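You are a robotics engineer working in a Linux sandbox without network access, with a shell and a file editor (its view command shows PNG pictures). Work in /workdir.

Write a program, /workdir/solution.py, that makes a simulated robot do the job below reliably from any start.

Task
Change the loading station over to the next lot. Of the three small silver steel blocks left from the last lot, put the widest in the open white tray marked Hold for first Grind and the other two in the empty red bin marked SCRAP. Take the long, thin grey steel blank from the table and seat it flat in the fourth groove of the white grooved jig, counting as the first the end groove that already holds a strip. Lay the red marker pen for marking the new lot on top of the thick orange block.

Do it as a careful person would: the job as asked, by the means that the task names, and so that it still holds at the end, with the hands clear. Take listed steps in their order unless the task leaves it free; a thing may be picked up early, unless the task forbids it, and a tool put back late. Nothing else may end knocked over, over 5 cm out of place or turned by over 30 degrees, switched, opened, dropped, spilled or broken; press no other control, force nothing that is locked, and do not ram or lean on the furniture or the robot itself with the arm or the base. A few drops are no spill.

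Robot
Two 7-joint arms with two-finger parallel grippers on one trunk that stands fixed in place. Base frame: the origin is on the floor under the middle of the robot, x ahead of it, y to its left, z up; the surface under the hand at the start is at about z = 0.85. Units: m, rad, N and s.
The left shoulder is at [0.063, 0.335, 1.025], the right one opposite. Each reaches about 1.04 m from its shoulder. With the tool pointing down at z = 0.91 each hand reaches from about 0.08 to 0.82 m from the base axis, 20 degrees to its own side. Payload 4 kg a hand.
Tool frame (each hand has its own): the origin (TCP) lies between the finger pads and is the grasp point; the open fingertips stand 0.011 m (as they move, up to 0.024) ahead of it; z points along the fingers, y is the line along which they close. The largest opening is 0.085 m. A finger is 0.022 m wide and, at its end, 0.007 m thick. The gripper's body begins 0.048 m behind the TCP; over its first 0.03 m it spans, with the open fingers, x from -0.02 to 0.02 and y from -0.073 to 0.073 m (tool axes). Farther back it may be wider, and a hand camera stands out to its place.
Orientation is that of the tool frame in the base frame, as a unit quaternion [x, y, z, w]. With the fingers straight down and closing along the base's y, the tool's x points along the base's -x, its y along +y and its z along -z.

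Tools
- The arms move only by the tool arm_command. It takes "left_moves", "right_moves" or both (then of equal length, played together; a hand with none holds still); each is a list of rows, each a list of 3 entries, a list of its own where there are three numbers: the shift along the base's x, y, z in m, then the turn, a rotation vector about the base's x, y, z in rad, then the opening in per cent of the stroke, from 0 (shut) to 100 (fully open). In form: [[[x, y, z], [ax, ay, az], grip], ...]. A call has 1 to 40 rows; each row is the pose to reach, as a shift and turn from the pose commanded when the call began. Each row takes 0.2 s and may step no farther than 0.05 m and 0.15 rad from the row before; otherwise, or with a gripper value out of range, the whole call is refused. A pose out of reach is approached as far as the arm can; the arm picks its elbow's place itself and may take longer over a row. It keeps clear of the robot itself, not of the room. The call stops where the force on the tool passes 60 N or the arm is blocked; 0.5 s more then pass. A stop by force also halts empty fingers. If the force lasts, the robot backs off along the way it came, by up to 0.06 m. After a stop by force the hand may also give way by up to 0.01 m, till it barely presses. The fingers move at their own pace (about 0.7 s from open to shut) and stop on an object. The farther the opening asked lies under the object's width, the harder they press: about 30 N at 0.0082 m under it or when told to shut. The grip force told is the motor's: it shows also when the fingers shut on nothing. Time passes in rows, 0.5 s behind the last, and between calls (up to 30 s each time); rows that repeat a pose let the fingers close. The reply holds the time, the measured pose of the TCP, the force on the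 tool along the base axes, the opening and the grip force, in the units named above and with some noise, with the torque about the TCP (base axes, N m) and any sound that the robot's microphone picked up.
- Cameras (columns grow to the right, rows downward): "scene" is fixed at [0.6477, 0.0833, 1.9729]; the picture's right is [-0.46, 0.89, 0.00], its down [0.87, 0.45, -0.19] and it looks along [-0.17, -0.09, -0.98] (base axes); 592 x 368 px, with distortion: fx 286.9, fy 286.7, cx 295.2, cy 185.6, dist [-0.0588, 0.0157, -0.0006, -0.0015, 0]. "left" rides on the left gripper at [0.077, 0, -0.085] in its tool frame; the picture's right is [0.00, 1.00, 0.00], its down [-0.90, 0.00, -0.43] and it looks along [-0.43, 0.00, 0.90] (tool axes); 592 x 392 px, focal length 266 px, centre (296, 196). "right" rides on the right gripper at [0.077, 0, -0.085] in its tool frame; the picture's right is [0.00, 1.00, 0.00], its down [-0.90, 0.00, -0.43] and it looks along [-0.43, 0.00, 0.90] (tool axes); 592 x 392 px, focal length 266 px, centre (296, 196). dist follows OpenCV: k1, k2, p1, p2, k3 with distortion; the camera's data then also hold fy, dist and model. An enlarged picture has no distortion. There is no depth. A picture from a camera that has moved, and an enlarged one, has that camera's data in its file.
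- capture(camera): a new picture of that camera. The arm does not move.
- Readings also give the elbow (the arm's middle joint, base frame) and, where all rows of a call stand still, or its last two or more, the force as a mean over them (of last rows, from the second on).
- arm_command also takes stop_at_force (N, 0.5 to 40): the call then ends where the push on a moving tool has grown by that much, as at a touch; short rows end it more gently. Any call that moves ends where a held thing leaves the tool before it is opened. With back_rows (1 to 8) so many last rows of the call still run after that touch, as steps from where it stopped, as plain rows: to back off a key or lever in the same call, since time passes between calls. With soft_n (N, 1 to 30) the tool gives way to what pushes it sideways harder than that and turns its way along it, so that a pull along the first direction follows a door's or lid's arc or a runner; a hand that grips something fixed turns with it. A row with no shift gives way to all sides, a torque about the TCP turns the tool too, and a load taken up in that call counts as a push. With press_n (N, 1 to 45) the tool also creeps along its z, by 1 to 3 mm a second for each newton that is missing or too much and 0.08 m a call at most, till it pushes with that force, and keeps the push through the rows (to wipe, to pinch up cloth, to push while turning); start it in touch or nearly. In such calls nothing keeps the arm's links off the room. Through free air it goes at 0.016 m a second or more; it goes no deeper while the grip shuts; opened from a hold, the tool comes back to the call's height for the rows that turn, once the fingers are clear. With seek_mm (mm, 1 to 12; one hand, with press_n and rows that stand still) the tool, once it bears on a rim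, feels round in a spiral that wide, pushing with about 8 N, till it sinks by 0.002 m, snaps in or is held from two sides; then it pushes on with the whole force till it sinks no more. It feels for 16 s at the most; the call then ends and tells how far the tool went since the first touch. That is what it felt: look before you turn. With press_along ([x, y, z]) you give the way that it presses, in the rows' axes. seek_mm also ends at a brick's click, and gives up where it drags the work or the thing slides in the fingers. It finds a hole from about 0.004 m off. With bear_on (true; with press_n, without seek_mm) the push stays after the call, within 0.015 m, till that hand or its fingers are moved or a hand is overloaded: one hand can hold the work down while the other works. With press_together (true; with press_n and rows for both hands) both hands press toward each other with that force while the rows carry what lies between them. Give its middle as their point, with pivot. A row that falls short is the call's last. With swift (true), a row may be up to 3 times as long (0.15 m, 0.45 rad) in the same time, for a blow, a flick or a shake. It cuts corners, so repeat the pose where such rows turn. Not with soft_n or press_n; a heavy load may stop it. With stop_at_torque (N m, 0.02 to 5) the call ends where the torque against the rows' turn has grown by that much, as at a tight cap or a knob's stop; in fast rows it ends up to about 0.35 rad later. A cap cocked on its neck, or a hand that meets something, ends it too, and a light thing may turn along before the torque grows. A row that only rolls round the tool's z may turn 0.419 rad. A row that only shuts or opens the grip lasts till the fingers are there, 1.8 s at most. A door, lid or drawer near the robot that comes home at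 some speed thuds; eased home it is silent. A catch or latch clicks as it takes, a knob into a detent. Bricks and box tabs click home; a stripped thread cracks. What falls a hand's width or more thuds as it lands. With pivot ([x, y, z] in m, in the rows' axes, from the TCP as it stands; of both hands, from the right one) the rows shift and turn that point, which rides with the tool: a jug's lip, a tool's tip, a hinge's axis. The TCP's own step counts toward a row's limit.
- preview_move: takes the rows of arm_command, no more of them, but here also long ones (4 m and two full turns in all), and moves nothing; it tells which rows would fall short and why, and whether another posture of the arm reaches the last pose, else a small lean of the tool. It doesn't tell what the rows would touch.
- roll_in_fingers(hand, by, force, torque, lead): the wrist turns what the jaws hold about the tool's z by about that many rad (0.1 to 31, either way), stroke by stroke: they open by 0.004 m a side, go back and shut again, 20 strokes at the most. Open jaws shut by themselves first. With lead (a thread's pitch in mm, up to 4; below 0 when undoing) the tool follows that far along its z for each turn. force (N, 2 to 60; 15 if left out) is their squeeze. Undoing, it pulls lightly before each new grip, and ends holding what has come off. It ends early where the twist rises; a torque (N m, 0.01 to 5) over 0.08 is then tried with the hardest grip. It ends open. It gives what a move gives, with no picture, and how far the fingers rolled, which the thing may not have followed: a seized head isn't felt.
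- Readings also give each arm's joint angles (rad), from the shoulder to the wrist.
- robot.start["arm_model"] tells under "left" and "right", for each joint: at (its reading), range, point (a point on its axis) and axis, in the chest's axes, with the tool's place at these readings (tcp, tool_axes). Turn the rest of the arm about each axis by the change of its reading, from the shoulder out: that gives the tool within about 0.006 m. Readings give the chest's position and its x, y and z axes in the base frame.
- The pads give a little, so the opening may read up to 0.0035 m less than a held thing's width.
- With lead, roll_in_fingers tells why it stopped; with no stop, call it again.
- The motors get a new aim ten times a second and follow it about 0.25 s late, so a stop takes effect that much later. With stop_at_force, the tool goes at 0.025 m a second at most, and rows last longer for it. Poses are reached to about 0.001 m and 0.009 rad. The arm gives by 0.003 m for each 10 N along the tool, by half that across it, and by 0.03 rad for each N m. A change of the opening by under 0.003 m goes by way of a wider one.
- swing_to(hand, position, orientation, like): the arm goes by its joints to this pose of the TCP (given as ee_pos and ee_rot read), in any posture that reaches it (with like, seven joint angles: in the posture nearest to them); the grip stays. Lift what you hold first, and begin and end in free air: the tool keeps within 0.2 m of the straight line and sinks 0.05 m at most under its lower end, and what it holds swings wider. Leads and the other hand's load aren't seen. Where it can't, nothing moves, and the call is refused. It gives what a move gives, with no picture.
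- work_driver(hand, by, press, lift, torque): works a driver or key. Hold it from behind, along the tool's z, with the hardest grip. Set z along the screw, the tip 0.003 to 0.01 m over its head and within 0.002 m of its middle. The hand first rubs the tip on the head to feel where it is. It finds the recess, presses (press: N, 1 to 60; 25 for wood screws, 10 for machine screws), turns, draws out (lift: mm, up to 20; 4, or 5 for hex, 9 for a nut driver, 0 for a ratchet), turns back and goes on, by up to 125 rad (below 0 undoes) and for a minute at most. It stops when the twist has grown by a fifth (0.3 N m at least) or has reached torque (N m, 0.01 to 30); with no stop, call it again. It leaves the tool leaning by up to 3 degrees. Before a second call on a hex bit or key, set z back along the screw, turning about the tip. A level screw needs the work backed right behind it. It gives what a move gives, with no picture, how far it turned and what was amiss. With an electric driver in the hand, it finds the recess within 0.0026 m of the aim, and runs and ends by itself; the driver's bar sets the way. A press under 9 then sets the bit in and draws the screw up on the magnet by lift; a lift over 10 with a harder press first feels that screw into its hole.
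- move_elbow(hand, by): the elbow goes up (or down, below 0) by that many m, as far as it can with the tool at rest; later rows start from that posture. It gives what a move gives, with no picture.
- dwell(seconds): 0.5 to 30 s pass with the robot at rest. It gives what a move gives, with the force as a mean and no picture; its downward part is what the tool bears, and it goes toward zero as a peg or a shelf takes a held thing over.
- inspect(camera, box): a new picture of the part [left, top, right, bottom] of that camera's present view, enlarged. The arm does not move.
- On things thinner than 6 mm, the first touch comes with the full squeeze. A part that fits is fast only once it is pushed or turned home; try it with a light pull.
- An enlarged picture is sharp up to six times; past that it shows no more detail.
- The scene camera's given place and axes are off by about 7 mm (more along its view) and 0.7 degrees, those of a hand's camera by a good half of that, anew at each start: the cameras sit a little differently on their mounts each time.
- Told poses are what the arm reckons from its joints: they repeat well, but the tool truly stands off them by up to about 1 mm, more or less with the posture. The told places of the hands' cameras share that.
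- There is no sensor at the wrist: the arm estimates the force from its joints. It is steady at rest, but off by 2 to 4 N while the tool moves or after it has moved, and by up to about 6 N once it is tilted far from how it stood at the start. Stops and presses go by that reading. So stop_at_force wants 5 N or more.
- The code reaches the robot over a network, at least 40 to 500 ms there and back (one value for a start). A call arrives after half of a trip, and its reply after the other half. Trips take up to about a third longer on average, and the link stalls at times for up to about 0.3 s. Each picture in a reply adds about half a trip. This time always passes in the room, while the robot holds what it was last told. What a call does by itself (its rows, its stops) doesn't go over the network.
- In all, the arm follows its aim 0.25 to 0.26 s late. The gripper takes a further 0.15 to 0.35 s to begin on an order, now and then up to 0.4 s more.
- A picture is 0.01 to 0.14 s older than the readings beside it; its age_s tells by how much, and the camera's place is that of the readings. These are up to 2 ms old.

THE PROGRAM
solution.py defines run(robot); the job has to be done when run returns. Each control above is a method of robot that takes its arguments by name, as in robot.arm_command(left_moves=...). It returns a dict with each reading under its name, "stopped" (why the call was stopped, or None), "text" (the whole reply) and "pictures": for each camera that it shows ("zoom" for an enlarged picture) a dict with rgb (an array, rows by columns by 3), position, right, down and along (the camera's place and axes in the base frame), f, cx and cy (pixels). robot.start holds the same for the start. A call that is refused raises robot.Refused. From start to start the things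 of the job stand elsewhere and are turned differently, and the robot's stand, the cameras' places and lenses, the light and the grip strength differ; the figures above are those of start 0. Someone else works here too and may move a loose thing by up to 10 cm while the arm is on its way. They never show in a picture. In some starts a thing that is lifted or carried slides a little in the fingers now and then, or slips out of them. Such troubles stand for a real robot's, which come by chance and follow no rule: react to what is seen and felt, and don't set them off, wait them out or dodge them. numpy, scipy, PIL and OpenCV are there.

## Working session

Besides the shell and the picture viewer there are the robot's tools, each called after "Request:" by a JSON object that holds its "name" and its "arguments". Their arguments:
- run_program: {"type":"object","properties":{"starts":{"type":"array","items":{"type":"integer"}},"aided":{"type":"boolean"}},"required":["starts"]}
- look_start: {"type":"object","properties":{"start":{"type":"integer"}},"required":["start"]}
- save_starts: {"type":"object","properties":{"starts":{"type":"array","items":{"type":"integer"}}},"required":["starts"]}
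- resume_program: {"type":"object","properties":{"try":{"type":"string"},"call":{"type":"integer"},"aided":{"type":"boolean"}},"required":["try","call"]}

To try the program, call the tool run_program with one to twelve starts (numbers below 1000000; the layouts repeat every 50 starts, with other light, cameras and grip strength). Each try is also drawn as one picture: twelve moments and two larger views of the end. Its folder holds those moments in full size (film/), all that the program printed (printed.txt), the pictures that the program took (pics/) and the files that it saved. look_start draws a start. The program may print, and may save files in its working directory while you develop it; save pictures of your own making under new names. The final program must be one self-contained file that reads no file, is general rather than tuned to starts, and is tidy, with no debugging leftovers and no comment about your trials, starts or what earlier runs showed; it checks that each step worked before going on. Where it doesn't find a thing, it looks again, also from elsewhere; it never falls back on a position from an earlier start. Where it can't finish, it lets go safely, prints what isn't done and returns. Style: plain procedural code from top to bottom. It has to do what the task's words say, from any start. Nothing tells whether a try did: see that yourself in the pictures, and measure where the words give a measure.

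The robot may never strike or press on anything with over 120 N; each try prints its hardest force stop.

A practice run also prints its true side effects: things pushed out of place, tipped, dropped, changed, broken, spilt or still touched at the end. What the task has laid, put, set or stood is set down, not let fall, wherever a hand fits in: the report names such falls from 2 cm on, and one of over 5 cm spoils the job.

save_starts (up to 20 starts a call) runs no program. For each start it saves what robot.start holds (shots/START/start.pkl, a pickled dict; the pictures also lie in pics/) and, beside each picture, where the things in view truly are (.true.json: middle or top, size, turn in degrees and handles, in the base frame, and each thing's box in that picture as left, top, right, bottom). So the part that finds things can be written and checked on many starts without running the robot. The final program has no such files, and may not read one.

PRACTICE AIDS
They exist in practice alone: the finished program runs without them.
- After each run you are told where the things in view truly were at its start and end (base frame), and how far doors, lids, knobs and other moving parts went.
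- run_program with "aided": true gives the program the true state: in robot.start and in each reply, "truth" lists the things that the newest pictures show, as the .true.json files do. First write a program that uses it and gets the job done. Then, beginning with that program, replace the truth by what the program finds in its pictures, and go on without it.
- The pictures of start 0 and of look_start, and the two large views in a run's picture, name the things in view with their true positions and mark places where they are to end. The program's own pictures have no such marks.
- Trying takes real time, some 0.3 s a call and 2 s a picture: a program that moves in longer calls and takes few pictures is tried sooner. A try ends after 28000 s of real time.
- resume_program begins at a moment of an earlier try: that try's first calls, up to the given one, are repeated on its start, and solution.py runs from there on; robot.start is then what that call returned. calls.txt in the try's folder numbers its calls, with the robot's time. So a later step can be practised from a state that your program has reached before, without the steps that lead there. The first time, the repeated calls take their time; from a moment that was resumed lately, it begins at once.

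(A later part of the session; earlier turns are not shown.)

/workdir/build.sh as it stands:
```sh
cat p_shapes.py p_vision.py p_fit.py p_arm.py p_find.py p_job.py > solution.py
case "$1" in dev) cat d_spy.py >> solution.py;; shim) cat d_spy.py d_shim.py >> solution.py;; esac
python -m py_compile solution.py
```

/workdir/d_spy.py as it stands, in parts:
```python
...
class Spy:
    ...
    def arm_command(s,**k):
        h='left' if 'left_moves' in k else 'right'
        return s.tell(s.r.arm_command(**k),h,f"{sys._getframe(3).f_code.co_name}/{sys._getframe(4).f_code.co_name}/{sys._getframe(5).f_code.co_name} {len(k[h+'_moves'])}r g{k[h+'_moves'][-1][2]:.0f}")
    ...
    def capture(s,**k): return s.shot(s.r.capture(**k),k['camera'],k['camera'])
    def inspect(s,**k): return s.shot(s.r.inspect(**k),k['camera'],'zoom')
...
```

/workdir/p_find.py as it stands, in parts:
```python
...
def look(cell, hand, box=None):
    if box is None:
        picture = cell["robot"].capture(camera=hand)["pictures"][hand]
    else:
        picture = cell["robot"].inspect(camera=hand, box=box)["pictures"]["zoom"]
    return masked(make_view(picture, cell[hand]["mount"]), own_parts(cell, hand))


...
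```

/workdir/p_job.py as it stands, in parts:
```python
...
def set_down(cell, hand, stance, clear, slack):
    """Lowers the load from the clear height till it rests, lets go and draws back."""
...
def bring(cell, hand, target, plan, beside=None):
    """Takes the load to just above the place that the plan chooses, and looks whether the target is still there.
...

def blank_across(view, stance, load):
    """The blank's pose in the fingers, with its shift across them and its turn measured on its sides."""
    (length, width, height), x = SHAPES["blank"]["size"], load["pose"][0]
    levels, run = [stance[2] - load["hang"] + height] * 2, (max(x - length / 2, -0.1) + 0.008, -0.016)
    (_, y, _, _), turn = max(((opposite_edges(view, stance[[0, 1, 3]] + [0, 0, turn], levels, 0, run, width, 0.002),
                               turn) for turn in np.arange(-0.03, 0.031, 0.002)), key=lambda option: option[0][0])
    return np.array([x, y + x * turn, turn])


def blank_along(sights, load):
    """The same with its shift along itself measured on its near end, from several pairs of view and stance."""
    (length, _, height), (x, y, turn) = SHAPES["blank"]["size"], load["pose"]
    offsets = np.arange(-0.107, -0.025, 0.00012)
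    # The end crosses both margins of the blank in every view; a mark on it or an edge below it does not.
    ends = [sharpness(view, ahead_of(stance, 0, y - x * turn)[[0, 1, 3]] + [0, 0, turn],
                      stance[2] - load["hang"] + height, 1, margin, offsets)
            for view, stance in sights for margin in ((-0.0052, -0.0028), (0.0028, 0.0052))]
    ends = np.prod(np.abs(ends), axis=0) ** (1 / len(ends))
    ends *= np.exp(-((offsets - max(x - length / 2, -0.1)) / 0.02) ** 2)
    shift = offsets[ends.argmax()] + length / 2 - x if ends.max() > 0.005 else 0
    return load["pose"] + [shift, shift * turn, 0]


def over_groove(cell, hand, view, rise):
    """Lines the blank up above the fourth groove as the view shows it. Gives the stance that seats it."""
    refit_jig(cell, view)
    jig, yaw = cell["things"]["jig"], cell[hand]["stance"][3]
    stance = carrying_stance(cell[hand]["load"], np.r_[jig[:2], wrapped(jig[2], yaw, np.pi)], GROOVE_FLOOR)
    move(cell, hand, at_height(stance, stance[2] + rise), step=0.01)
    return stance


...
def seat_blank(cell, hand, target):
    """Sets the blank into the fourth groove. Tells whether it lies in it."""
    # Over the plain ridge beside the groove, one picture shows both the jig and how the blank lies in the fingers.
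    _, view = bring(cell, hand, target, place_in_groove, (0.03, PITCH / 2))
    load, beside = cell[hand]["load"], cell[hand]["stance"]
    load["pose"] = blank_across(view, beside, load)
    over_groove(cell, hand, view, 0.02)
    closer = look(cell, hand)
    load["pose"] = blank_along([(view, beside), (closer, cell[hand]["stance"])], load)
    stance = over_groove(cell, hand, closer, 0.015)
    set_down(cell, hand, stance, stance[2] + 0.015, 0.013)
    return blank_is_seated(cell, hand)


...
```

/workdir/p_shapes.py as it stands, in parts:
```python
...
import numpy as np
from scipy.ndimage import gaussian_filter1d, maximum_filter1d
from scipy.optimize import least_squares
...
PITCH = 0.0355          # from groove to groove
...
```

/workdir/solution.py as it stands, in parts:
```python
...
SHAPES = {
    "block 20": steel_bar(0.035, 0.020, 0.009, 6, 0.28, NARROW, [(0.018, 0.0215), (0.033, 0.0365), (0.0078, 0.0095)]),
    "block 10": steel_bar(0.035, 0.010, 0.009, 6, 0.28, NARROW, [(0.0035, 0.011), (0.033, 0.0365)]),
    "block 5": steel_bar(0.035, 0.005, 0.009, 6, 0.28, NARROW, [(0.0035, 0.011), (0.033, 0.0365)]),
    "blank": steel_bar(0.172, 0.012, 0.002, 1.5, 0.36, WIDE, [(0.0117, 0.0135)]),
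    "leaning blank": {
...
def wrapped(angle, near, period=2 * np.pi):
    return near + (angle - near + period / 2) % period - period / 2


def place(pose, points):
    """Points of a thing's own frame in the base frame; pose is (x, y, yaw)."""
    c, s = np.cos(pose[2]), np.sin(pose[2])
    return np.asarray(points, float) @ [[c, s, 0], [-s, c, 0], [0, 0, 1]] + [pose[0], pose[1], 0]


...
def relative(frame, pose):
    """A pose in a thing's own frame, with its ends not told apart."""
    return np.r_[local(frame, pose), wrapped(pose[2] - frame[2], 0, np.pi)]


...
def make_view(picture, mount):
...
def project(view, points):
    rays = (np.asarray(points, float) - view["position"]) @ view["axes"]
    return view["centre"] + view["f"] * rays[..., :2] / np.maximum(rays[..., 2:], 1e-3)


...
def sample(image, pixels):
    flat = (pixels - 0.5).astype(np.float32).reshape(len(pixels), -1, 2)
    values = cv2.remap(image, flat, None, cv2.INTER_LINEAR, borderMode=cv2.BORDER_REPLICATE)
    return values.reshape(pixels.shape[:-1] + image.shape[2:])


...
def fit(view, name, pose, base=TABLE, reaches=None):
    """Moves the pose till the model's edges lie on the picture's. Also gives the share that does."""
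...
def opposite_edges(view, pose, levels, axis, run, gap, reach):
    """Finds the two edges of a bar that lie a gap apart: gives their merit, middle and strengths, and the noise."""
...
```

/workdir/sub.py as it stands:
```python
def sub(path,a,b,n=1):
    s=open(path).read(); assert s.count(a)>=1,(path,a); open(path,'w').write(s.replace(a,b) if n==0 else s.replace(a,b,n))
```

View /workdir/pics/a.png

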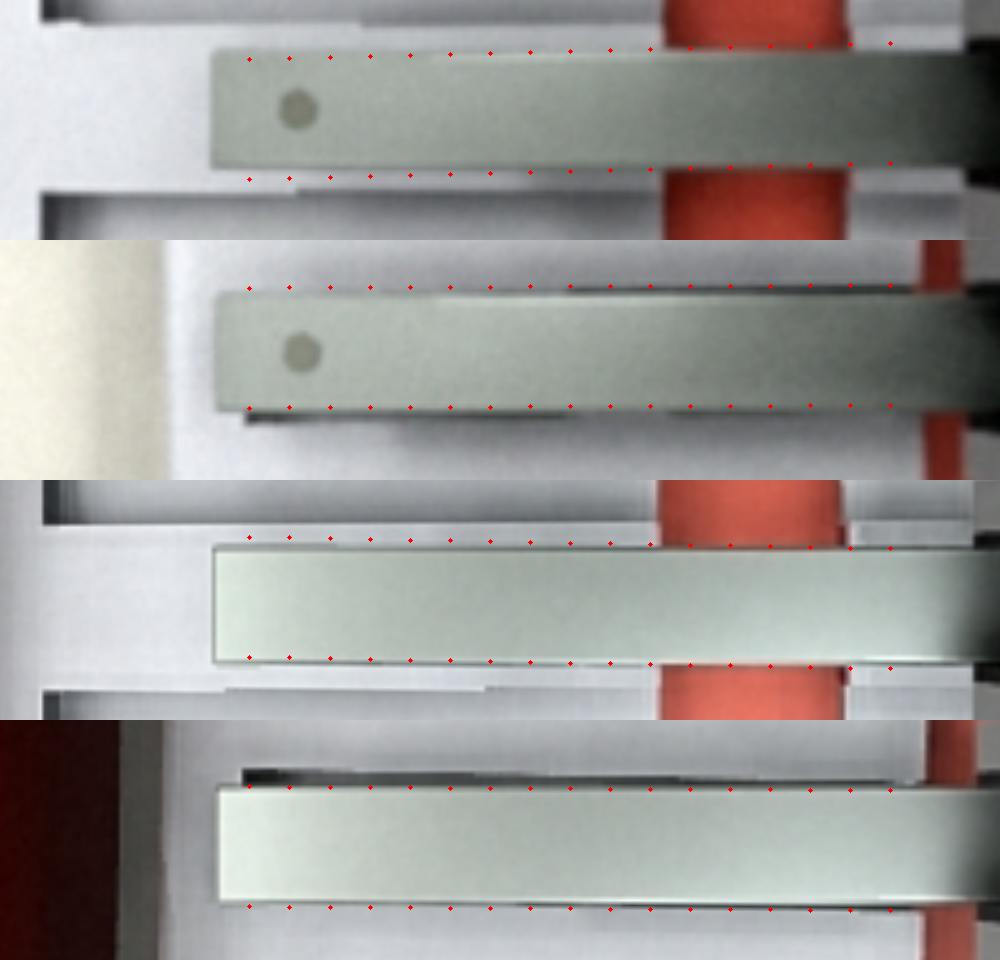

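```bash
cd /workdir; cat > t34.py <<'EOF'
import pickle,numpy as np,glob,time
from solution import *
np.set_printoptions(linewidth=250,suppress=True,precision=1)
C=pickle.load(open('held.pkl','rb'))
def across(view, stance, load, gaps):
    (length, width, height), x = SHAPES["blank"]["size"], load["pose"][0]
    levels, run = [stance[2] - load["hang"] + height] * 2, (max(x - length / 2, -0.1) + 0.008, -0.016)
    (_, y, _, _), turn, gap = max(((opposite_edges(view, stance[[0, 1, 3]] + [0, 0, turn], levels, 0, run, gap, 0.002),
                               turn, gap) for turn in np.arange(-0.03, 0.031, 0.002) for gap in gaps), key=lambda option: option[0][0])
    return np.array([x, y + x * turn, turn]),gap
E=[];F=[]
for r,i,l,l2 in C:
    if l2 is None: continue
    load=dict(l['hand']['load'])
    sights=[(make_view(k['pic'],k['hand']['mount']),k['hand']['stance']) for k in (l,l2)]
    p,gap=across(*sights[0],load,np.arange(0.0105,0.0128,0.00025)); st=sights[1][1]
    p2,gap2=across(*sights[1],load,[gap])
    jig,_=fit(sights[1][0],'jig',l2['things']['jig'])
    fr=st[[0,1,3]]
    tj=l2['true']['jig'][:3].copy(); tj[2]=wrapped(tj[2],jig[2],np.pi)
    s=np.sign(np.cos(fr[2]-jig[2])); es=[]
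    for q in (p,p2):
        meas=np.r_[place(fr,[*q[:2],0])[:2],fr[2]+q[2]]
        es.append(((relative(jig,meas)-relative(tj,l2['true']['blank']))*[1000*s,1000*s,57.3])[1:])
    print(r[-12:],'gap %.2f'%(gap*1000),(p*[1000,1000,57.3])[1:],*es,'mount',l['hand']['mount']*1000)
    E.append(np.r_[es[0],es[1]])
E=np.array(E); print(E.mean(0).round(2).tolist(),E.std(0).round(2).tolist())
EOF
python t34.py
```

```text
028_start3 gap 11.50 [-0.9 -0.5] [-0.2 -0.3] [0.6 0.2] mount [-3.1  0.2 -4.2 -2.2  0.3  1. ]
028_start4 gap 11.50 [-0.9 -0.7] [-0.3  0. ] [0.1 0.4] mount [ 0.5 -2.8 -2.   1.8 -3.8 -2.2]
028_start7 gap 11.50 [0.4 1.3] [1.1 1.1] [0.5 0.5] mount [ 2.7 -0.2 -0.8 -1.5 -8.1 -4.5]
028_start8 gap 11.50 [-0.3 -0.5] [-0.6 -0.2] [-0.5  0.6] mount [-1.5  2.4 -0.3  3.5 -4.1 -1.4]
028_start9 gap 11.50 [-0.7 -0.6] [-0.4 -1. ] [ 0.2 -0.5] mount [-5.1  1.5 -1.9 -5.1  0.1  1.3]
029_start11 gap 11.50 [-0.2  0.5] [0.7 0.3] [-0.1 -0.7] mount [-1.4 -2.6  3.5  7.3 -4.4 -2. ]
029_start12 gap 11.50 [-2.1 -0.6] [-1.4  0.1] [0.6 0.4] mount [ 5.4 -3.7  3.5 -0.7  5.4  1.1]
029_start12 gap 12.50 [0.  0.3] [0.5 0.6] [0.9 0.4] mount [ 5.4 -3.7  3.5 -0.7  5.4  1.1]
029_start13 gap 11.50 [-0.8 -0.6] [ 0.4 -0.3] [0.1 0.3] mount [-2.1  2.2 12.8  2.6 -1.1  0.2]
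029_start14 gap 11.50 [ 0.2 -0.2] [ 0.4 -0.4] [0.7 0.4] mount [-0.5  0.6  0.4  1.8 -1.4 -0.6]
029_start15 gap 11.75 [0.2 0.7] [0.5 1. ] [0.6 0.3] mount [ 3.5  2.8 -1.6 -2.9 -1.3 -1.1]
030_start10 gap 11.00 [0.8 0. ] [0.5 0.1] [0.4 0.1] mount [-4.4 -1.6  6.  -1.   4.   2.9]
031_start16 gap 11.50 [-0.1  0. ] [-0.2 -0.4] [-0.1  0.2] mount [-1.7  1.3  1.1 -2.7  6.8  3.8]
031_start17 gap 12.25 [0.8 0.3] [0.1 0.6] [-0.4  0.4] mount [-2.8  0.8 -3.5  0.8  0.4  0.9]
031_start18 gap 11.50 [ 0.3 -0.8] [-0.9 -1.4] [-0.7 -0.7] mount [-0.7  4.6 -5.1 -1.  -0.6  0.2]
031_start20 gap 11.50 [0.8 1. ] [0.3 0.8] [0.3 0.5] mount [-3.6  2.2 -6.5 -1.2 -6.2 -2. ]
031_start5 gap 11.00 [-0.6  0.6] [0.1 0.2] [0.4 0.2] mount [ 0.7  1.5 -9.7 -1.  -1.3 -0.8]
032_start19 gap 11.25 [-1.4  0.5] [0.5 0.2] [0.9 0.5] mount [ 1.8  0.3 -5.2 -0.2 -4.6 -2.6]
032_start21 gap 11.50 [-0.8 -0.8] [-0.   0.1] [-0.   0.4] mount [-7.1  1.6  3.7  1.2 -0.8  1.3]
032_start22 gap 12.25 [1.1 0.1] [ 0.3 -0.2] [ 1.2 -0.1] mount [ 0.8 -0.1 -0.4 -0.2 -2.1 -1.2]
032_start23 gap 11.25 [0.7 0.7] [0.3 0.6] [ 0.2 -0.1] mount [-1.3  0.2  2.8 -0.3 -2.8 -1. ]
039_start25 gap 12.25 [ 0.6 -0.1] [1.3 0.5] [-0.4  0.1] mount [-0.9  1.6  6.  -0.7 -0.3  0.3]
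039_start26 gap 10.75 [-0.6  0. ] [-0.6  0.1] [-0.1 -0.2] mount [-0.3  3.5  2.2 -0.3 -2.4 -0.8]
039_start27 gap 11.25 [0.5 0.3] [-0.4 -0.4] [0.2 0.1] mount [ 0.5  1.  10.   2.5 -0.2 -0. ]
041_start19 gap 11.25 [-1.2 -0.9] [-0.5 -0.6] [-0. -0.] mount [ 1.8 -0.  -5.2 -0.8 -4.4 -2.5]
041_start2 gap 11.00 [ 1.2 -0.1] [1.1 0.3] [0.3 0.5] mount [-4.1 -4.   2.7 -0.4 -5.6 -2.2]
041_start28 gap 11.25 [0.7 0. ] [-0.1 -0. ] [0.2 0.2] mount [ 0.8 -2.7 -8.9 -0.6  3.4  1.1]
041_start29 gap 11.25 [-0.7 -0.5] [-0.9 -0.8] [-0.6 -0.6] mount [-0.6  1.8 -3.6 10.7  1.2  0.8]
041_start30 gap 11.75 [-2.1 -1.4] [-1.6 -1.3] [-0.4  0. ] mount [-2.5  5.9 -0.4 -0.6  2.8  2.5]
041_start31 gap 12.00 [-1.8 -0.7] [-0.8 -1.3] [-0.2 -0.2] mount [ 0.5 -0.6 -2.4  4.2  0.  -0.2]
041_start32 gap 11.50 [-1.1 -0.7] [-0.3 -0.1] [-0.1  0.5] mount [-1.8  5.2 -6.3 -0.  -4.9 -1.6]
041_start33 gap 12.75 [-1.7 -0.5] [-1.2 -0.3] [0.  0.2] mount [ 2.9 -0.1 17.2  1.7 -0.9 -0.9]
041_start5 gap 11.50 [0. 0.] [-0.9 -1. ] [-0.3 -0.4] mount [-1.8 -1.1 -1.4  6.1 -0.3  0.5]
042_start30 gap 11.75 [-1.3 -0.2] [-0.1 -1.1] [ 0.3 -0.5] mount [-2.6  5.9 -0.3 -0.5  3.7  2.9]
042_start34 gap 11.50 [0.  0.3] [0.9 0.2] [ 0.3 -0.3] mount [ 1.5  3.2  2.  -0.1  7.   3.3]
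042_start35 gap 11.25 [ 0.2 -0.5] [ 0.  -1.2] [-0.1 -0.6] mount [-0.5 -7.5  4.4  6.5 -4.2 -2.5]
042_start36 gap 11.75 [-0.2  0.7] [-0.5 -0.6] [-0.2 -0.1] mount [ 1.5 -0.7  1.4 -1.6  4.4  1.6]
042_start37 gap 12.25 [0.5 0.2] [0.8 0.1] [-0.2  0.4] mount [ 1.5 -1.8  4.2  6.  -2.7 -1.8]
042_start38 gap 11.75 [0.5 0.6] [1. 1.] [0.8 0.8] mount [-2.2 -0.9 -3.8  1.8 -0.9 -0. ]
042_start39 gap 11.50 [-1.1 -0.1] [-0.9 -0. ] [-0.2  0.7] mount [ 0.2  4.9  9.5 -2.9  6.9  3.7]
043_start35 gap 11.50 [-0.2 -0.7] [ 0.1 -1.3] [-0.2 -0.5] mount [-0.6 -7.6  4.5  6.9 -4.7 -2.7]
043_start38 gap 11.75 [1.2 0.9] [1.1 0.9] [0.6 0.3] mount [-2.2 -0.8 -3.5  1.3 -0.7  0.1]
043_start85 gap 11.50 [-0.  -0.5] [ 0.2 -0.8] [ 0.2 -0.2] mount [-0.6 -1.1  5.8 -1.4  3.   1.5]
043_start88 gap 11.50 [-0.3 -0.6] [-0.3 -0.2] [-0.7  0.2] mount [-1.  -1.3  4.7  7.8 -4.7 -2.1]
044_start35 gap 11.50 [ 0.2 -0.3] [-0.2  0.6] [-0.5  0.3] mount [-0.7 -7.5  4.6  6.5 -5.  -2.8]
044_start38 gap 11.50 [ 0.6 -0.7] [ 0.2 -0.2] [-0.1  0.2] mount [-2.1 -0.8 -3.6  1.5 -0.8 -0.1]
044_start53 gap 11.00 [ 0.5 -0.1] [-1.1 -0.1] [-0.2  0. ] mount [ 0.2  2.6 12.2 -1.2 -6.  -2.5]
044_start85 gap 11.50 [-0.5 -1. ] [-0.5 -0.9] [ 0.4 -0.3] mount [-0.6 -1.1  5.9 -1.5  2.9  1.5]
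045_start101 gap 11.50 [-0.8 -0.8] [ 0.3 -1. ] [ 0.4 -0.5] mount [-1.8  2.8 -5.8  0.1  9.2  5. ]
045_start107 gap 11.25 [-0.  -0.3] [-0.8 -0.7] [-0.6  0.1] mount [-2.5 -1.   1.1  5.8 -4.3 -1.6]
045_start113 gap 11.50 [0.8 0.7] [-0.2  0.9] [0.  0.4] mount [-0.2 -0.5  2.8  2.7  1.9  1. ]
045_start119 gap 11.25 [ 0.2 -0.9] [ 0.4 -1.1] [ 0.4 -0.3] mount [ 1.3  1.  -2.1  1.1  0.1 -0.1]
046_start119 gap 12.50 [-0.7 -1. ] [-0.6 -0.1] [1.1 1. ] mount [ 1.5  1.1 -2.2  1.3  0.1 -0.2]
046_start123 gap 11.25 [0.4 0. ] [-0.2 -0.8] [ 0.1 -0.2] mount [ 1.1  0.3 -6.7  3.2 -3.1 -1.8]
046_start123 gap 12.75 [-0.8 -0.8] [-1.  -0.6] [ 0.4 -0. ] mount [ 1.1  0.3 -6.7  3.2 -3.1 -1.8]
046_start138 gap 11.75 [-0.8 -0.3] [-0.1 -0.3] [0.1 0.1] mount [-0.1  0.7  8.4  4.6  2.9  1.5]
/046_start29 gap 11.25 [-0.5  0.3] [0.1 0.2] [0.1 0.3] mount [-0.6  1.5 -3.6 10.5  1.2  0.8]
[-0.08, -0.19, 0.12, 0.09] [0.67, 0.66, 0.44, 0.39]
```

```bash
cd /workdir; cat > t35.py <<'EOF'
import pickle,numpy as np,glob,time
from solution import *
np.set_printoptions(linewidth=250,suppress=True,precision=2)
C=pickle.load(open('held.pkl','rb'))
for r,i,l,l2 in C:
    if r[-12:].strip('/_') not in ('041_start30','043_start38'): continue
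    load=l['hand']['load']; view=make_view(l['pic'],l['hand']['mount']); stance=l['hand']['stance']
    (length, width, height), x = SHAPES["blank"]["size"], load["pose"][0]
    levels, run = [stance[2] - load["hang"] + height] * 2, (max(x - length / 2, -0.1) + 0.008, -0.016)
    for turn in np.arange(-0.03,0.031,0.004):
        m,y,s,n=opposite_edges(view, stance[[0, 1, 3]] + [0, 0, turn], levels, 0, run, 0.0116, 0.002)
        print('%.1f m %.2f y %.2f'%(turn*57.3,m,y*1000),np.array(s)*100,'noise %.4f'%n)
EOF
python t35.py
```

```text
-1.7 m -7.19 y -2.02 [1.57 4.13] noise 0.0026
-1.5 m -6.87 y -2.02 [2.09 4.47] noise 0.0027
-1.3 m -6.90 y -1.89 [2.   4.54] noise 0.0025
-1.0 m -6.97 y -1.64 [1.8 4.8] noise 0.0024
-0.8 m -7.00 y -1.51 [1.7 4.7] noise 0.0025
-0.6 m -7.02 y -1.39 [1.87 4.38] noise 0.0025
-0.3 m -7.08 y -1.26 [1.87 3.78] noise 0.0026
-0.1 m -7.18 y -1.01 [1.78 3.97] noise 0.0027
0.1 m -7.13 y -1.39 [1.94 3.41] noise 0.0027
0.3 m -7.07 y -1.13 [1.9  3.67] noise 0.0027
0.6 m -7.03 y -0.88 [1.94 3.76] noise 0.0028
0.8 m -7.02 y -0.76 [1.93 3.74] noise 0.0030
1.0 m -7.04 y -0.50 [1.93 3.69] noise 0.0030
1.3 m -7.12 y -0.38 [1.87 3.45] noise 0.0030
1.5 m -7.19 y -0.13 [1.83 3.25] noise 0.0031
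1.7 m -7.30 y -0.13 [1.9 2.9] noise 0.0030
-1.7 m -6.01 y -0.52 [4.33 5.05] noise 0.0030
-1.5 m -5.86 y -0.26 [4.53 5.72] noise 0.0028
-1.3 m -5.55 y 0.00 [5.81 6.59] noise 0.0027
-1.0 m -5.25 y 0.13 [7.23 7.26] noise 0.0027
-0.8 m -5.05 y 0.26 [7.56 8.44] noise 0.0027
-0.6 m -4.94 y 0.52 [7.85 9.14] noise 0.0027
-0.3 m -4.92 y 0.65 [7.46 9.72] noise 0.0027
-0.1 m -4.98 y 0.91 [7.27 9.64] noise 0.0028
0.1 m -5.12 y 1.04 [6.43 9.18] noise 0.0030
0.3 m -5.14 y 0.65 [7.6  7.65] noise 0.0030
0.6 m -4.93 y 0.78 [8.09 8.96] noise 0.0030
0.8 m -4.85 y 1.04 [7.8  9.62] noise 0.0031
1.0 m -4.84 y 1.17 [ 7.6  10.05] noise 0.0032
1.3 m -4.91 y 1.42 [ 6.87 10.14] noise 0.0036
1.5 m -5.03 y 1.55 [6.25 9.77] noise 0.0036
1.7 m -5.26 y 1.68 [5.3  9.11] noise 0.0034
```

```bash
cd /workdir; cat > t36.py <<'EOF'
import pickle,numpy as np,glob,time
from solution import *
np.set_printoptions(linewidth=250,suppress=True,precision=1)
C=pickle.load(open('held.pkl','rb'))
def across(view, stance, load, reaches):
    frame=stance[[0,1,3]]; x=load['pose'][0]; a=max(x-0.086,-0.1)+0.004
    SHAPES['blank']['edges']=[((a,y,0.002),(-0.018,y,0.002)) for y in (-0.006,0.006)]
    pose,share=fit({**view,'free':np.ones_like(view['free'])},'blank',frame,stance[2]-load['hang'],reaches)
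    _,y,t=relative(frame,pose)
    return np.array([x,y+x*t,t]),share
E=[];F=[]
for r,i,l,l2 in C:
    if l2 is None: continue
    load=dict(l['hand']['load'])
    sights=[(make_view(k['pic'],k['hand']['mount']),k['hand']['stance']) for k in (l,l2)]
    st=sights[1][1]
    ps=[across(*sights[0],load,(0.003,0.0015,0.001)),across(*sights[0],load,(0.002,0.001)),across(*sights[1],load,(0.002,0.001))]
    jig,_=fit(sights[1][0],'jig',l2['things']['jig'])
    fr=st[[0,1,3]]
    tj=l2['true']['jig'][:3].copy(); tj[2]=wrapped(tj[2],jig[2],np.pi)
    s=np.sign(np.cos(fr[2]-jig[2])); es=[]
    for q,_ in ps:
        meas=np.r_[place(fr,[*q[:2],0])[:2],fr[2]+q[2]]
        es.append(((relative(jig,meas)-relative(tj,l2['true']['blank']))*[1000*s,1000*s,57.3])[1:])
    print(r[-12:],(ps[0][0]*[1000,1000,57.3])[1:],*es,[round(p[1],2) for p in ps])
    E.append(np.concatenate(es))
E=np.array(E); print(E.mean(0).round(2).tolist(),E.std(0).round(2).tolist(),abs(E).max(0))
EOF
python t36.py | sed 's/np.float64//g'
```

```text
028_start3 [-0.9 -0. ] [-0.2  0.1] [-0.4 -0.2] [ 0.4 -0.1] [(0.87), (0.83), (0.9)]
028_start4 [-1.2 -0.8] [-0.6 -0.1] [-0.6 -0.1] [0.3 0.5] [(0.83), (0.9), (0.8)]
028_start7 [-0.2  0.2] [0.4 0. ] [0.4 0. ] [0.5 0.1] [(0.9), (0.9), (0.83)]
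028_start8 [-0.4 -0.4] [-0.7 -0.2] [-0.7 -0.2] [-0.4  0.4] [(1.0), (1.0), (0.7)]
028_start9 [-0.9 -0.6] [-0.6 -1. ] [-0.7 -1. ] [ 0.1 -0.8] [(0.83), (0.87), (0.8)]
029_start11 [-0.9 -0.5] [ 0.  -0.7] [ 0.  -0.7] [ 0.4 -0.7] [(0.83), (0.87), (0.93)]
029_start12 [-1.7 -0.2] [-0.9  0.4] [-0.9  0.4] [-0.1  0.1] [(0.83), (0.83), (0.9)]
029_start12 [0.1 0.3] [0.6 0.6] [0.6 0.6] [0.1 0.6] [(0.93), (0.93), (1.0)]
029_start13 [-1.1 -0.7] [ 0.2 -0.4] [ 0.2 -0.4] [0.3 0.1] [(0.97), (0.97), (0.73)]
029_start14 [ 0.1 -0.3] [ 0.3 -0.4] [ 0.3 -0.4] [0.7 0.5] [(0.97), (1.0), (0.97)]
029_start15 [-0.4 -0.3] [-0.1  0. ] [-0.1  0. ] [ 0.2 -0.1] [(0.93), (0.93), (0.77)]
030_start10 [0.5 0. ] [0.2 0.2] [0.2 0.2] [0.3 0.2] [(0.79), (0.79), (0.92)]
031_start16 [0.1 0.6] [0.  0.2] [-0.3 -0.2] [-0.4 -0.6] [(1.0), (1.0), (0.97)]
031_start17 [ 0.5 -0. ] [-0.1  0.2] [-0.1  0.2] [-0.8 -0.2] [(0.97), (0.97), (0.97)]
031_start18 [ 0.1 -0.6] [-1.1 -1.2] [-1.2 -1.3] [-1.8 -1.5] [(0.87), (0.9), (0.9)]
031_start20 [0.4 0.5] [-0.2  0.2] [-0.2  0.1] [ 0.1 -0.1] [(0.93), (0.9), (0.87)]
031_start5 [-0.9 -0. ] [-0.2 -0.4] [-0.2 -0.4] [-0.4 -0.7] [(0.87), (0.9), (0.87)]
032_start19 [-1.1  0.7] [0.8 0.5] [0.9 0.5] [ 1.2 -0.3] [(0.83), (0.83), (0.67)]
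032_start21 [-1.2 -1.1] [-0.4 -0.2] [-0.4 -0.2] [0.2 0.7] [(0.8), (0.83), (1.0)]
032_start22 [1.4 0.5] [0.6 0.1] [0.6 0.1] [ 0.3 -0.1] [(1.0), (1.0), (0.63)]
032_start23 [ 0.3 -0.1] [-0.  -0.2] [-0.1 -0.2] [ 0.2 -0.2] [(0.84), (0.79), (1.0)]
039_start25 [-0.9 -1.3] [-0.1 -0.7] [-0.1 -0.7] [0.9 1. ] [(1.0), (1.0), (0.85)]
039_start26 [-1.4 -1. ] [-1.4 -0.9] [-1.4 -0.9] [0.1 0.1] [(0.87), (0.87), (0.77)]
039_start27 [1.1 1.3] [0.2 0.5] [-0.6 -0.4] [0.1 0.1] [(1.0), (0.9), (0.93)]
041_start19 [-1.5 -0.9] [-0.7 -0.5] [-0.7 -0.5] [ 0.4 -0.1] [(0.77), (0.77), (1.0)]
041_start2 [1.1 0. ] [0.9 0.4] [0.9 0.4] [0.  0.1] [(0.8), (0.8), (0.8)]
041_start28 [0.6 0.3] [-0.2  0.3] [-0.2  0.2] [-0.7 -0.5] [(0.8), (0.77), (0.9)]
041_start29 [-0.6  0.1] [-0.8 -0.3] [-0.8 -0.3] [-0.6 -0.6] [(0.9), (0.9), (1.0)]
041_start30 [-2.7 -2.9] [-2.2 -2.8] [-2.2 -2.8] [-1.2 -1.1] [(0.7), (0.7), (0.77)]
041_start31 [-1.3 -0.1] [-0.2 -0.7] [-0.2 -0.7] [ 0.5 -1. ] [(0.97), (0.97), (0.5)]
041_start32 [-1.5 -0.9] [-0.7 -0.3] [-0.7 -0.3] [-0.1  0.1] [(0.83), (0.83), (0.8)]
041_start33 [-0.2  1. ] [0.3 1.2] [-0.2  0.1] [-0.2 -0. ] [(0.83), (0.77), (0.9)]
041_start5 [0.2 0.1] [-0.8 -0.9] [-0.8 -0.9] [-0.1 -0.2] [(0.7), (0.77), (1.0)]
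042_start30 [-1.1 -0. ] [ 0.1 -0.8] [ 0.1 -0.9] [-0.2 -1.2] [(0.87), (0.9), (0.93)]
042_start34 [-0.3 -0.3] [ 0.6 -0.5] [ 0.3 -0.9] [1.1 0.2] [(0.93), (1.0), (0.87)]
042_start35 [-0.3 -0.6] [-0.4 -1.3] [ 0.6 -0.2] [-0.1 -0.7] [(0.8), (0.83), (1.0)]
042_start36 [-0.   0.9] [-0.3 -0.4] [-0.3 -0.5] [-0.7 -2.2] [(0.97), (0.97), (0.58)]
042_start37 [0.9 0.4] [1.1 0.3] [1.3 0.5] [ 0.1 -0.2] [(0.93), (0.97), (0.9)]
042_start38 [-0.4 -0.4] [0.1 0. ] [0.1 0. ] [0.1 0.1] [(0.9), (0.9), (0.9)]
042_start39 [-1.3 -0.3] [-1.2 -0.2] [-1.1 -0.2] [0.5 1. ] [(0.97), (0.93), (0.83)]
043_start35 [-0.3 -0.4] [-0.1 -1. ] [-0.1 -1. ] [-0.1 -1.1] [(0.83), (0.83), (0.9)]
043_start38 [0.5 0. ] [0.4 0. ] [0.5 0. ] [0.8 0.6] [(0.87), (0.87), (0.8)]
043_start85 [-0.3 -0.4] [-0.  -0.8] [-0.  -0.8] [ 0.  -0.3] [(0.87), (0.87), (0.97)]
043_start88 [-0.8 -0.7] [-0.8 -0.4] [-0.6 -0.3] [-0.5  0.1] [(0.83), (0.87), (0.87)]
044_start35 [ 0.2 -0.4] [-0.3  0.5] [-0.3  0.5] [-0.2  1. ] [(0.9), (0.9), (0.8)]
044_start38 [1.2 0.3] [0.7 0.7] [0.8 0.8] [-0.1  0.3] [(0.93), (0.93), (1.0)]
044_start53 [0.5 0.2] [-1.1  0.2] [-1.1  0.2] [-0.8  0.1] [(0.93), (0.93), (0.8)]
044_start85 [-0.4 -0.9] [-0.4 -0.8] [-0.4 -0.8] [ 0.5 -0.3] [(1.0), (1.0), (0.9)]
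045_start101 [-0.7 -0.6] [ 0.4 -0.8] [ 0.4 -0.8] [ 0.4 -0.7] [(0.93), (0.97), (0.8)]
045_start107 [-0.5 -1.2] [-1.3 -1.6] [-1.3 -1.1] [-0.5 -0.4] [(0.8), (0.57), (0.83)]
045_start113 [ 0.2 -0.1] [-0.8  0.1] [-0.8  0.1] [0.2 0.6] [(0.8), (0.8), (0.9)]
045_start119 [ 0.6 -0. ] [ 0.7 -0.2] [1.2 0.3] [ 0.3 -0.5] [(0.8), (0.83), (0.83)]
046_start119 [ 0.2 -0.2] [0.2 0.7] [0.2 0.7] [0.4 0.4] [(1.0), (1.0), (0.9)]
046_start123 [0.6 0.6] [ 0.1 -0.3] [-0.2 -0.6] [ 0.2 -0.1] [(0.87), (0.87), (0.8)]
046_start123 [0.6 0.4] [0.4 0.5] [0.4 0.5] [0.  0.1] [(0.87), (0.87), (1.0)]
046_start138 [-1.  -0.5] [-0.3 -0.4] [-0.3 -0.5] [ 0.2 -0.1] [(0.8), (0.83), (0.73)]
/046_start29 [-0.4  0.8] [0.2 0.6] [-0.1  0.1] [0.5 0.1] [(0.97), (1.0), (1.0)]
[-0.16, -0.22, -0.19, -0.25, 0.05, -0.13] [0.64, 0.66, 0.66, 0.61, 0.53, 0.6] [2.2 2.8 2.2 2.8 1.8 2.2]
```

```bash
cd /workdir; cat > t37.py <<'EOF'
import pickle,numpy as np,glob,time,os
import solution as S
from solution import *
from scipy.ndimage import gaussian_filter
np.set_printoptions(linewidth=250,suppress=True,precision=1)
C=[c for c in pickle.load(open('held.pkl','rb')) if c[3] is not None]
def sharp_with(piece):
    def sharpness(view, pose, z, axis, run, offsets):
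        pieces = int((run[1] - run[0]) / piece) + 1
        along, across = np.meshgrid(np.linspace(*run, 12 * pieces), offsets, indexing="ij")
        points = np.dstack([along, across][::1 - 2 * axis] + [np.full(along.shape, z)])
        grey = sample(view["grey"], project(view, place(pose, points))).reshape(pieces, 12, -1).mean(1)
        slopes = 4 * abs(gaussian_filter1d(grey, 3, order=1) - gaussian_filter1d(grey, 10, order=1))
        return np.exp(np.log(slopes + 0.01).mean(0)) - 0.01
    return sharpness
def A(piece,gap):
    def across(view, stance, load):
        S.sharpness=sharp_with(piece)
        (length, width, height), x = SHAPES["blank"]["size"], load["pose"][0]
        levels, run = [stance[2] - load["hang"] + height] * 2, (max(x - length / 2, -0.1) + 0.008, -0.016)
        (_, y, _, _), turn = max(((opposite_edges(view, stance[[0, 1, 3]] + [0, 0, turn], levels, 0, run, gap, 0.002),
                               turn) for turn in np.arange(-0.03, 0.031, 0.002)), key=lambda option: option[0][0])
        return np.array([x, y + x * turn, turn])
    return across
def B(power,gaps,sig=2.5):
    def across(view, stance, load):
        (length, width, height), x = SHAPES["blank"]["size"], load["pose"][0]
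        along, acr = np.meshgrid(np.arange(max(x - length / 2, -0.1) + 0.004, -0.016, 0.0004), np.arange(-0.01, 0.01, 0.0001), indexing="ij")
        pts=np.dstack([along,acr,0*along+stance[2]-load['hang']+height]); best=[]
        for turn in np.arange(-0.03, 0.031, 0.002):
            grey=sample(view['grey'],project(view,place(stance[[0,1,3]]+[0,0,turn],pts)))
            s=(abs(gaussian_filter(grey,(3,sig),order=(0,1)))**power).mean(0)
            for g in gaps:
                m=s[:-g]*s[g:]; y=acr[0,:-g]+g*0.00005; m=m*(abs(y)<0.0025)
                best.append((m.max(),y[m.argmax()],turn))
        _,y,turn=max(best)
        return np.array([x,y+x*turn,turn])
    return across
P=[]
for r,i,l,l2 in C:
    sights=[(make_view(k['pic'],k['hand']['mount']),k['hand']['stance']) for k in (l,l2)]
    P.append((sights,fit(sights[1][0],'jig',l2['things']['jig'])[0]))
for name,f in [('12/12',A(.012,.012)),('3/12',A(.003,.012)),('3/11.6',A(.003,.0116)),('B.5',B(.5,[116])),('B.5 free',B(.5,range(110,124,2))),('B1 free',B(1,range(110,124,2))),('B.5 free s1.5',B(.5,range(110,124,2),1.5))]:
  for v in (0,1):
    E=[]
    for (r,i,l,l2),(sights,jig) in zip(C,P):
        q=f(*sights[v],l['hand']['load']); fr=sights[1][1][[0,1,3]]
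        tj=l2['true']['jig'][:3].copy(); tj[2]=wrapped(tj[2],jig[2],np.pi)
        s=np.sign(np.cos(fr[2]-jig[2]))
        meas=np.r_[place(fr,[*q[:2],0])[:2],fr[2]+q[2]]
        E.append(np.r_[((relative(jig,meas)-relative(tj,l2['true']['blank']))*[1000*s,1000*s,57.3])[1:],q[2]*57.3])
    E=np.array(E); print(name,v,E.mean(0).round(2).tolist(),E.std(0).round(2).tolist(),abs(E).max(0),flush=True)
EOF
python t37.py
```

```text
12/12 0 [-0.13, -0.12, -0.08] [0.69, 0.75, 0.68] [1.7 1.6 1.4]
12/12 1 [0.19, 0.06, 0.09] [0.55, 0.43, 0.4] [1.2 0.9 1.3]
3/12 0 [-0.09, -0.07, -0.03] [0.69, 0.75, 0.66] [1.5 1.5 1.3]
3/12 1 [0.18, 0.05, 0.09] [0.58, 0.43, 0.4] [1.3 0.9 1.3]
3/11.6 0 [-0.03, -0.14, -0.1] [0.62, 0.78, 0.67] [1.4 1.6 1.5]
3/11.6 1 [0.09, 0.08, 0.12] [0.39, 0.4, 0.41] [1.  1.  1.3]
B.5 0 [-0.04, -0.14, -0.11] [0.56, 0.57, 0.51] [1.3 1.3 0.9]
B.5 1 [0.06, 0.06, 0.09] [0.4, 0.42, 0.41] [1.  1.3 1.3]
B.5 free 0 [-0.06, -0.21, -0.18] [0.49, 0.49, 0.44] [1.4 1.3 1.1]
B.5 free 1 [0.06, 0.07, 0.1] [0.37, 0.38, 0.39] [0.9 0.8 1.4]
B1 free 0 [-0.07, -0.17, -0.14] [0.51, 0.55, 0.46] [1.4 1.3 1. ]
B1 free 1 [0.06, 0.06, 0.09] [0.37, 0.39, 0.39] [0.9 0.8 1.4]
B.5 free s1.5 0 [-0.0, -0.07, -0.04] [0.52, 0.54, 0.44] [1.3 1.2 1.5]
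B.5 free s1.5 1 [0.04, 0.04, 0.07] [0.37, 0.4, 0.38] [0.8 0.8 1.4]
```

```bash
cd /workdir; grep -l "capture" *.py old/*/*.py 2>/dev/null | head; cat > solution.py <<'EOF'
import numpy as np
def run(robot):
    for shift,turn in (([0.1,0.0,-0.1],0.4),([0.0,-0.03,-0.02],0.0),([0.002,0.001,-0.005],0.01),([0.1,-0.1,-0.05],-1.0)):
        n=int(max(np.linalg.norm(shift)/0.04,abs(turn)/0.125)+0.98)
        r=robot.arm_command(right_moves=[[list(np.array(shift)*(k+1)/n),[0,0,turn*(k+1)/n],100] for k in range(n)])
        print('move',r['clock'],r['right_ee_pos'],r['right_ee_rot'])
        for k in range(3):
            c=robot.capture(camera='right')
            print('  cap',c.get('clock'),c.get('right_ee_pos'),c.get('right_ee_rot'),c['pictures']['right']['position'],c['pictures']['right']['right'])
    print(list(c)); print(c['text'])
    c=robot.inspect(camera='right',box=[100,100,300,250]); print(list(c))
EOF
```

```text
d_spy.py
lib0.py
p_find.py
solution.py
t_mech.py
old/v3/p_find.py
old/v4/p_find.py
old/v5/p_find.py
old/v6/p_find.py
old/v7/p_find.py
```

Request:
{"name": "run_program", "arguments": {"starts": [0], "aided": true}}

```text
start 0: the program ran to its end; ended at 8 s after 17 calls; force stops 0; side effects: none; picture: runs/047_start0/film.png
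truly, at the start (base frame, m): gauge block middle [0.344, -0.169, 0.854], turned 114.0 degrees; scrap bin middle [0.71, -0.211, 0.907], turned 0.0 degrees; gauge block middle [0.337, -0.288, 0.854], turned 126.0 degrees; gauge block middle [0.579, 0.214, 0.854], turned -21.0 degrees; parts tray middle [0.774, 0.287, 0.876], turned -179.0 degrees; steel blank middle [0.333, -0.003, 0.851], turned -76.0 degrees; fourth jig groove top [0.536, -0.136, 0.9], turned -90.0 degrees; marker pen middle [0.51, 0.174, 0.859], turned -73.0 degrees; stop block middle [0.559, 0.041, 0.875], turned -90.0 degrees; loading jig middle [0.536, -0.156, 0.878], turned -90.0 degrees; ground strip middle [0.536, -0.03, 0.902], turned 0.0 degrees
truly, at the end (base frame, m): gauge block middle [0.344, -0.169, 0.854], turned 114.0 degrees; scrap bin middle [0.71, -0.211, 0.907], turned 0.0 degrees; gauge block middle [0.337, -0.288, 0.854], turned 126.0 degrees; gauge block middle [0.579, 0.214, 0.854], turned -21.0 degrees; parts tray middle [0.774, 0.287, 0.876], turned -179.0 degrees; steel blank middle [0.333, -0.003, 0.851], turned -76.0 degrees; fourth jig groove top [0.536, -0.136, 0.9], turned -90.0 degrees; marker pen middle [0.51, 0.174, 0.859], turned -73.0 degrees; stop block middle [0.559, 0.041, 0.875], turned -90.0 degrees; loading jig middle [0.536, -0.156, 0.878], turned -90.0 degrees; plastic guide middle [0.47, -0.443, 0.86], turned -91.0 degrees; plastic spacer middle [0.457, -0.461, 0.86], turned -91.0 degrees; plastic spacer middle [0.468, -0.469, 0.862], turned -95.0 degrees; plastic spacer middle [0.46, -0.469, 0.86], turned -91.0 degrees; plastic spacer middle [0.465, -0.477, 0.86], turned -91.0 degrees; plastic spacer middle [0.456, -0.484, 0.862], turned -95.0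 degrees
move 1.7 [0.4321, -0.1755, 1.1035] [-0.198, 0.98, -0.001, -0.002]
  cap None None None [ 0.3619 -0.2047  1.1881] [-0.3882  0.9216 -0.0035]
  cap None None None [ 0.362  -0.2047  1.1881] [-0.3882  0.9216 -0.0037]
  cap None None None [ 0.362  -0.2046  1.1881] [-0.3882  0.9216 -0.0036]
move 3.3 [0.4317, -0.2053, 1.0842] [-0.198, 0.98, -0.001, -0.001]
  cap None None None [ 0.3618 -0.2352  1.168 ] [-0.3889  0.9213 -0.0013]
  cap None None None [ 0.3618 -0.2352  1.168 ] [-0.3886  0.9215 -0.0013]
  cap None None None [ 0.3618 -0.235   1.168 ] [-0.3888  0.9214 -0.0016]
move 4.7 [0.434, -0.2044, 1.0782] [-0.203, 0.979, 0.0, -0.002]
  cap None None None [ 0.3645 -0.2344  1.1627] [-0.3972  0.9177 -0.0017]
  cap None None None [ 0.3645 -0.2344  1.1627] [-0.397   0.9178 -0.0017]
  cap None None None [ 0.3645 -0.2344  1.1628] [-0.3969  0.9178 -0.0017]
move 7.6 [0.5342, -0.3045, 1.0279] [0.293, 0.956, 0.0, -0.003]
  cap None None None [ 0.4717 -0.2613  1.1125] [ 0.5579  0.8299 -0.0032]
  cap None None None [ 0.4715 -0.2613  1.1126] [ 0.5569  0.8305 -0.0031]
  cap None None None [ 0.4714 -0.2613  1.1126] [ 0.5565  0.8308 -0.0031]
['stopped', 'text', 'taken', 'truth', 'pictures']
taken
['stopped', 'text', '2.61 times; it has an f, cx and cy of its own', 'truth', 'pictures']
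```

```bash
cd /workdir; cat > e3.py <<'EOF'
from sub import sub
s=open('p_job.py').read()
a=s.index('def blank_across'); b=s.index('def over_groove')
s=s[:a]+'''def blank_across(view, stance, load):
    """The blank's pose in the fingers, with its shift across them and its turn measured on its near half."""
    (length, width, height), x, step = SHAPES["blank"]["size"], load["pose"][0], 0.0001
    along, across = np.meshgrid(np.arange(max(x - length / 2, -0.1) + 0.004, -0.016, 4 * step),
                                np.arange(-0.0085, 0.0085, step), indexing="ij")
    points, fits = np.dstack([along, across, 0 * along + stance[2] - load["hang"] + height]), []
    for turn in np.arange(-0.03, 0.031, 0.002):
        grey = sample(view["grey"], project(view, place(stance[[0, 1, 3]] + [0, 0, turn], points)))
        slopes = np.sqrt(abs(gaussian_filter(grey, (3, 2.5), order=(0, 1)))).mean(0)
        for gap in round(width / step) + np.arange(-10, 3, 2):
            merit = slopes[:-gap] * slopes[gap:]
            fits.append((merit.max(), across[0, merit.argmax()] + gap * step / 2, turn))
    _, y, turn = max(fits)
    return np.array([x, y + x * turn, turn])


'''+s[s.index('def blank_along'):]
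a=s.index('    # Over the plain ridge beside'); b=s.index('    set_down(cell, hand, stance, stance[2] + 0.015, 0.013)')
s=s[:a]+'''    _, first = bring(cell, hand, target, place_in_groove, (0.03, PITCH / 2))
    load, beside = cell[hand]["load"], cell[hand]["stance"]
    over_groove(cell, hand, first, 0.02)
    view, above = look(cell, hand), cell[hand]["stance"]
    load["pose"] = blank_across(view, above, load)
    load["pose"] = blank_along([(first, beside), (view, above)], load)
    stance = over_groove(cell, hand, view, 0.015)
'''+s[b:]
open('p_job.py','w').write(s)
sub('p_shapes.py','import gaussian_filter1d, maximum','import gaussian_filter, gaussian_filter1d, maximum')
EOF
cp p_job.py old/v9/p_job_b.py; python e3.py; ./build.sh; awk 'length>120' p_*.py
cat > t38.py <<'EOF'
import pickle,numpy as np,glob,time
from solution import *
np.set_printoptions(linewidth=250,suppress=True,precision=1)
C=[c for c in pickle.load(open('held.pkl','rb')) if c[3] is not None]
E=[]
for r,i,l,l2 in C:
    load=dict(l['hand']['load'])
    sights=[(make_view(k['pic'],k['hand']['mount']),k['hand']['stance']) for k in (l,l2)]
    load['pose']=blank_across(*sights[1],load)
    p=blank_along(sights,load); st=sights[1][1]
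    jig,_=fit(sights[1][0],'jig',l2['things']['jig'])
    fr=st[[0,1,3]]
    meas=np.r_[place(fr,[*p[:2],0])[:2],fr[2]+p[2]]
    tj=l2['true']['jig'][:3].copy(); tj[2]=wrapped(tj[2],jig[2],np.pi)
    s=np.sign(np.cos(fr[2]-jig[2]))
    E.append(np.r_[(relative(jig,meas)-relative(tj,l2['true']['blank']))*[1000*s,1000*s,57.3],p[1]*1000,p[2]*57.3])
E=np.array(E); print(E.T); print(E.mean(0).round(2).tolist(),E.std(0).round(2).tolist())
EOF
time python t38.py
```

```text
[[ 0.8  0.1  0.3  0.7  0.9  0.6 -0.2  0.2  1.   0.4  0.6  0.9  1.   0.8  0.5 -1.  -0.2  1.1  1.2  0.8  0.5 -0.5  0.5  1.1  1.7  0.2  0.4 -0.2 -0.2  0.7 -0.   0.5  0.8 -0.1  0.4  0.7  0.6  0.4  0.4  0.3  0.4  0.9  0.7  1.   0.4  0.4  0.3  0.   0.8
   0.9  0.5  1.9 -0.1  1.5  0.8  0.1  1. ]
 [ 0.5  0.   0.5 -0.5  0.2 -0.   0.5  0.   0.1  0.6  0.5  0.4 -0.2  0.1 -0.7  0.3  0.4  1.   0.2  0.5  0.2 -0.2 -0.2  0.2 -0.1  0.1  0.2 -0.6 -0.5 -0.2 -0.1 -0.4 -0.2  0.2  0.2  0.  -0.2  0.2  0.8 -0.2 -0.3  0.6  0.2 -0.8 -0.5 -0.2 -0.3  0.3  0.4
  -0.5 -0.1  0.6  0.4  0.1 -0.   0.   0.1]
 [ 0.1  0.4  0.5  0.6 -0.5 -0.6  0.4  0.5  0.3  0.2  0.3  0.1  0.1  0.4 -0.7  0.4  0.2  0.5  0.6 -0.1 -0.1  0.2 -0.3  0.  -0.   0.4  0.2 -0.6 -0.2 -0.2  0.4  0.2 -0.4 -0.6 -0.4 -0.6  0.   0.3  0.8  0.7 -0.5  0.3 -0.2  0.2  0.3  0.1  0.  -0.3 -0.5
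   0.1  0.3 -0.2  0.8 -0.4  0.1  0.   0.3]
 [-0.2 -0.6 -0.2 -0.1 -0.  -0.9 -0.2 -0.4 -1.1  0.4  0.2  0.7 -0.1  0.8  0.5  0.8 -0.4 -0.9 -0.6  1.3  0.6 -1.  -0.2  1.  -0.8  0.3  0.9 -0.4 -1.  -1.2 -0.9 -0.9  0.7 -1.  -0.7  0.2  0.1 -0.1  0.3 -0.4 -0.5  0.7  0.  -0.8 -0.   0.3  1.3  0.3 -0.7
   0.2  0.9  0.4  0.4  0.6  0.2 -0.7 -0.5]
 [ 0.  -0.3  0.7  0.3 -0.1 -0.5 -0.2  0.2  0.   0.3  0.   0.   0.5  0.2 -0.1  0.7  0.6  0.8 -0.3  0.2  0.  -0.5 -0.3  0.8 -0.3  0.   0.2 -0.2 -0.3  0.3 -0.2  0.   0.6  0.2 -0.2  0.1  1.4  0.3  0.3  0.6  0.1  0.3  0.2 -0.1 -0.7 -0.3  0.  -0.3 -0.3
   0.5  0.   0.  -0.1  0.5 -0.1  0.   0.5]]
[0.53, 0.07, 0.07, -0.06, 0.1] [0.51, 0.37, 0.38, 0.66, 0.39]
real	0m5.283s
user	0m5.385s
sys	0m0.237s
```

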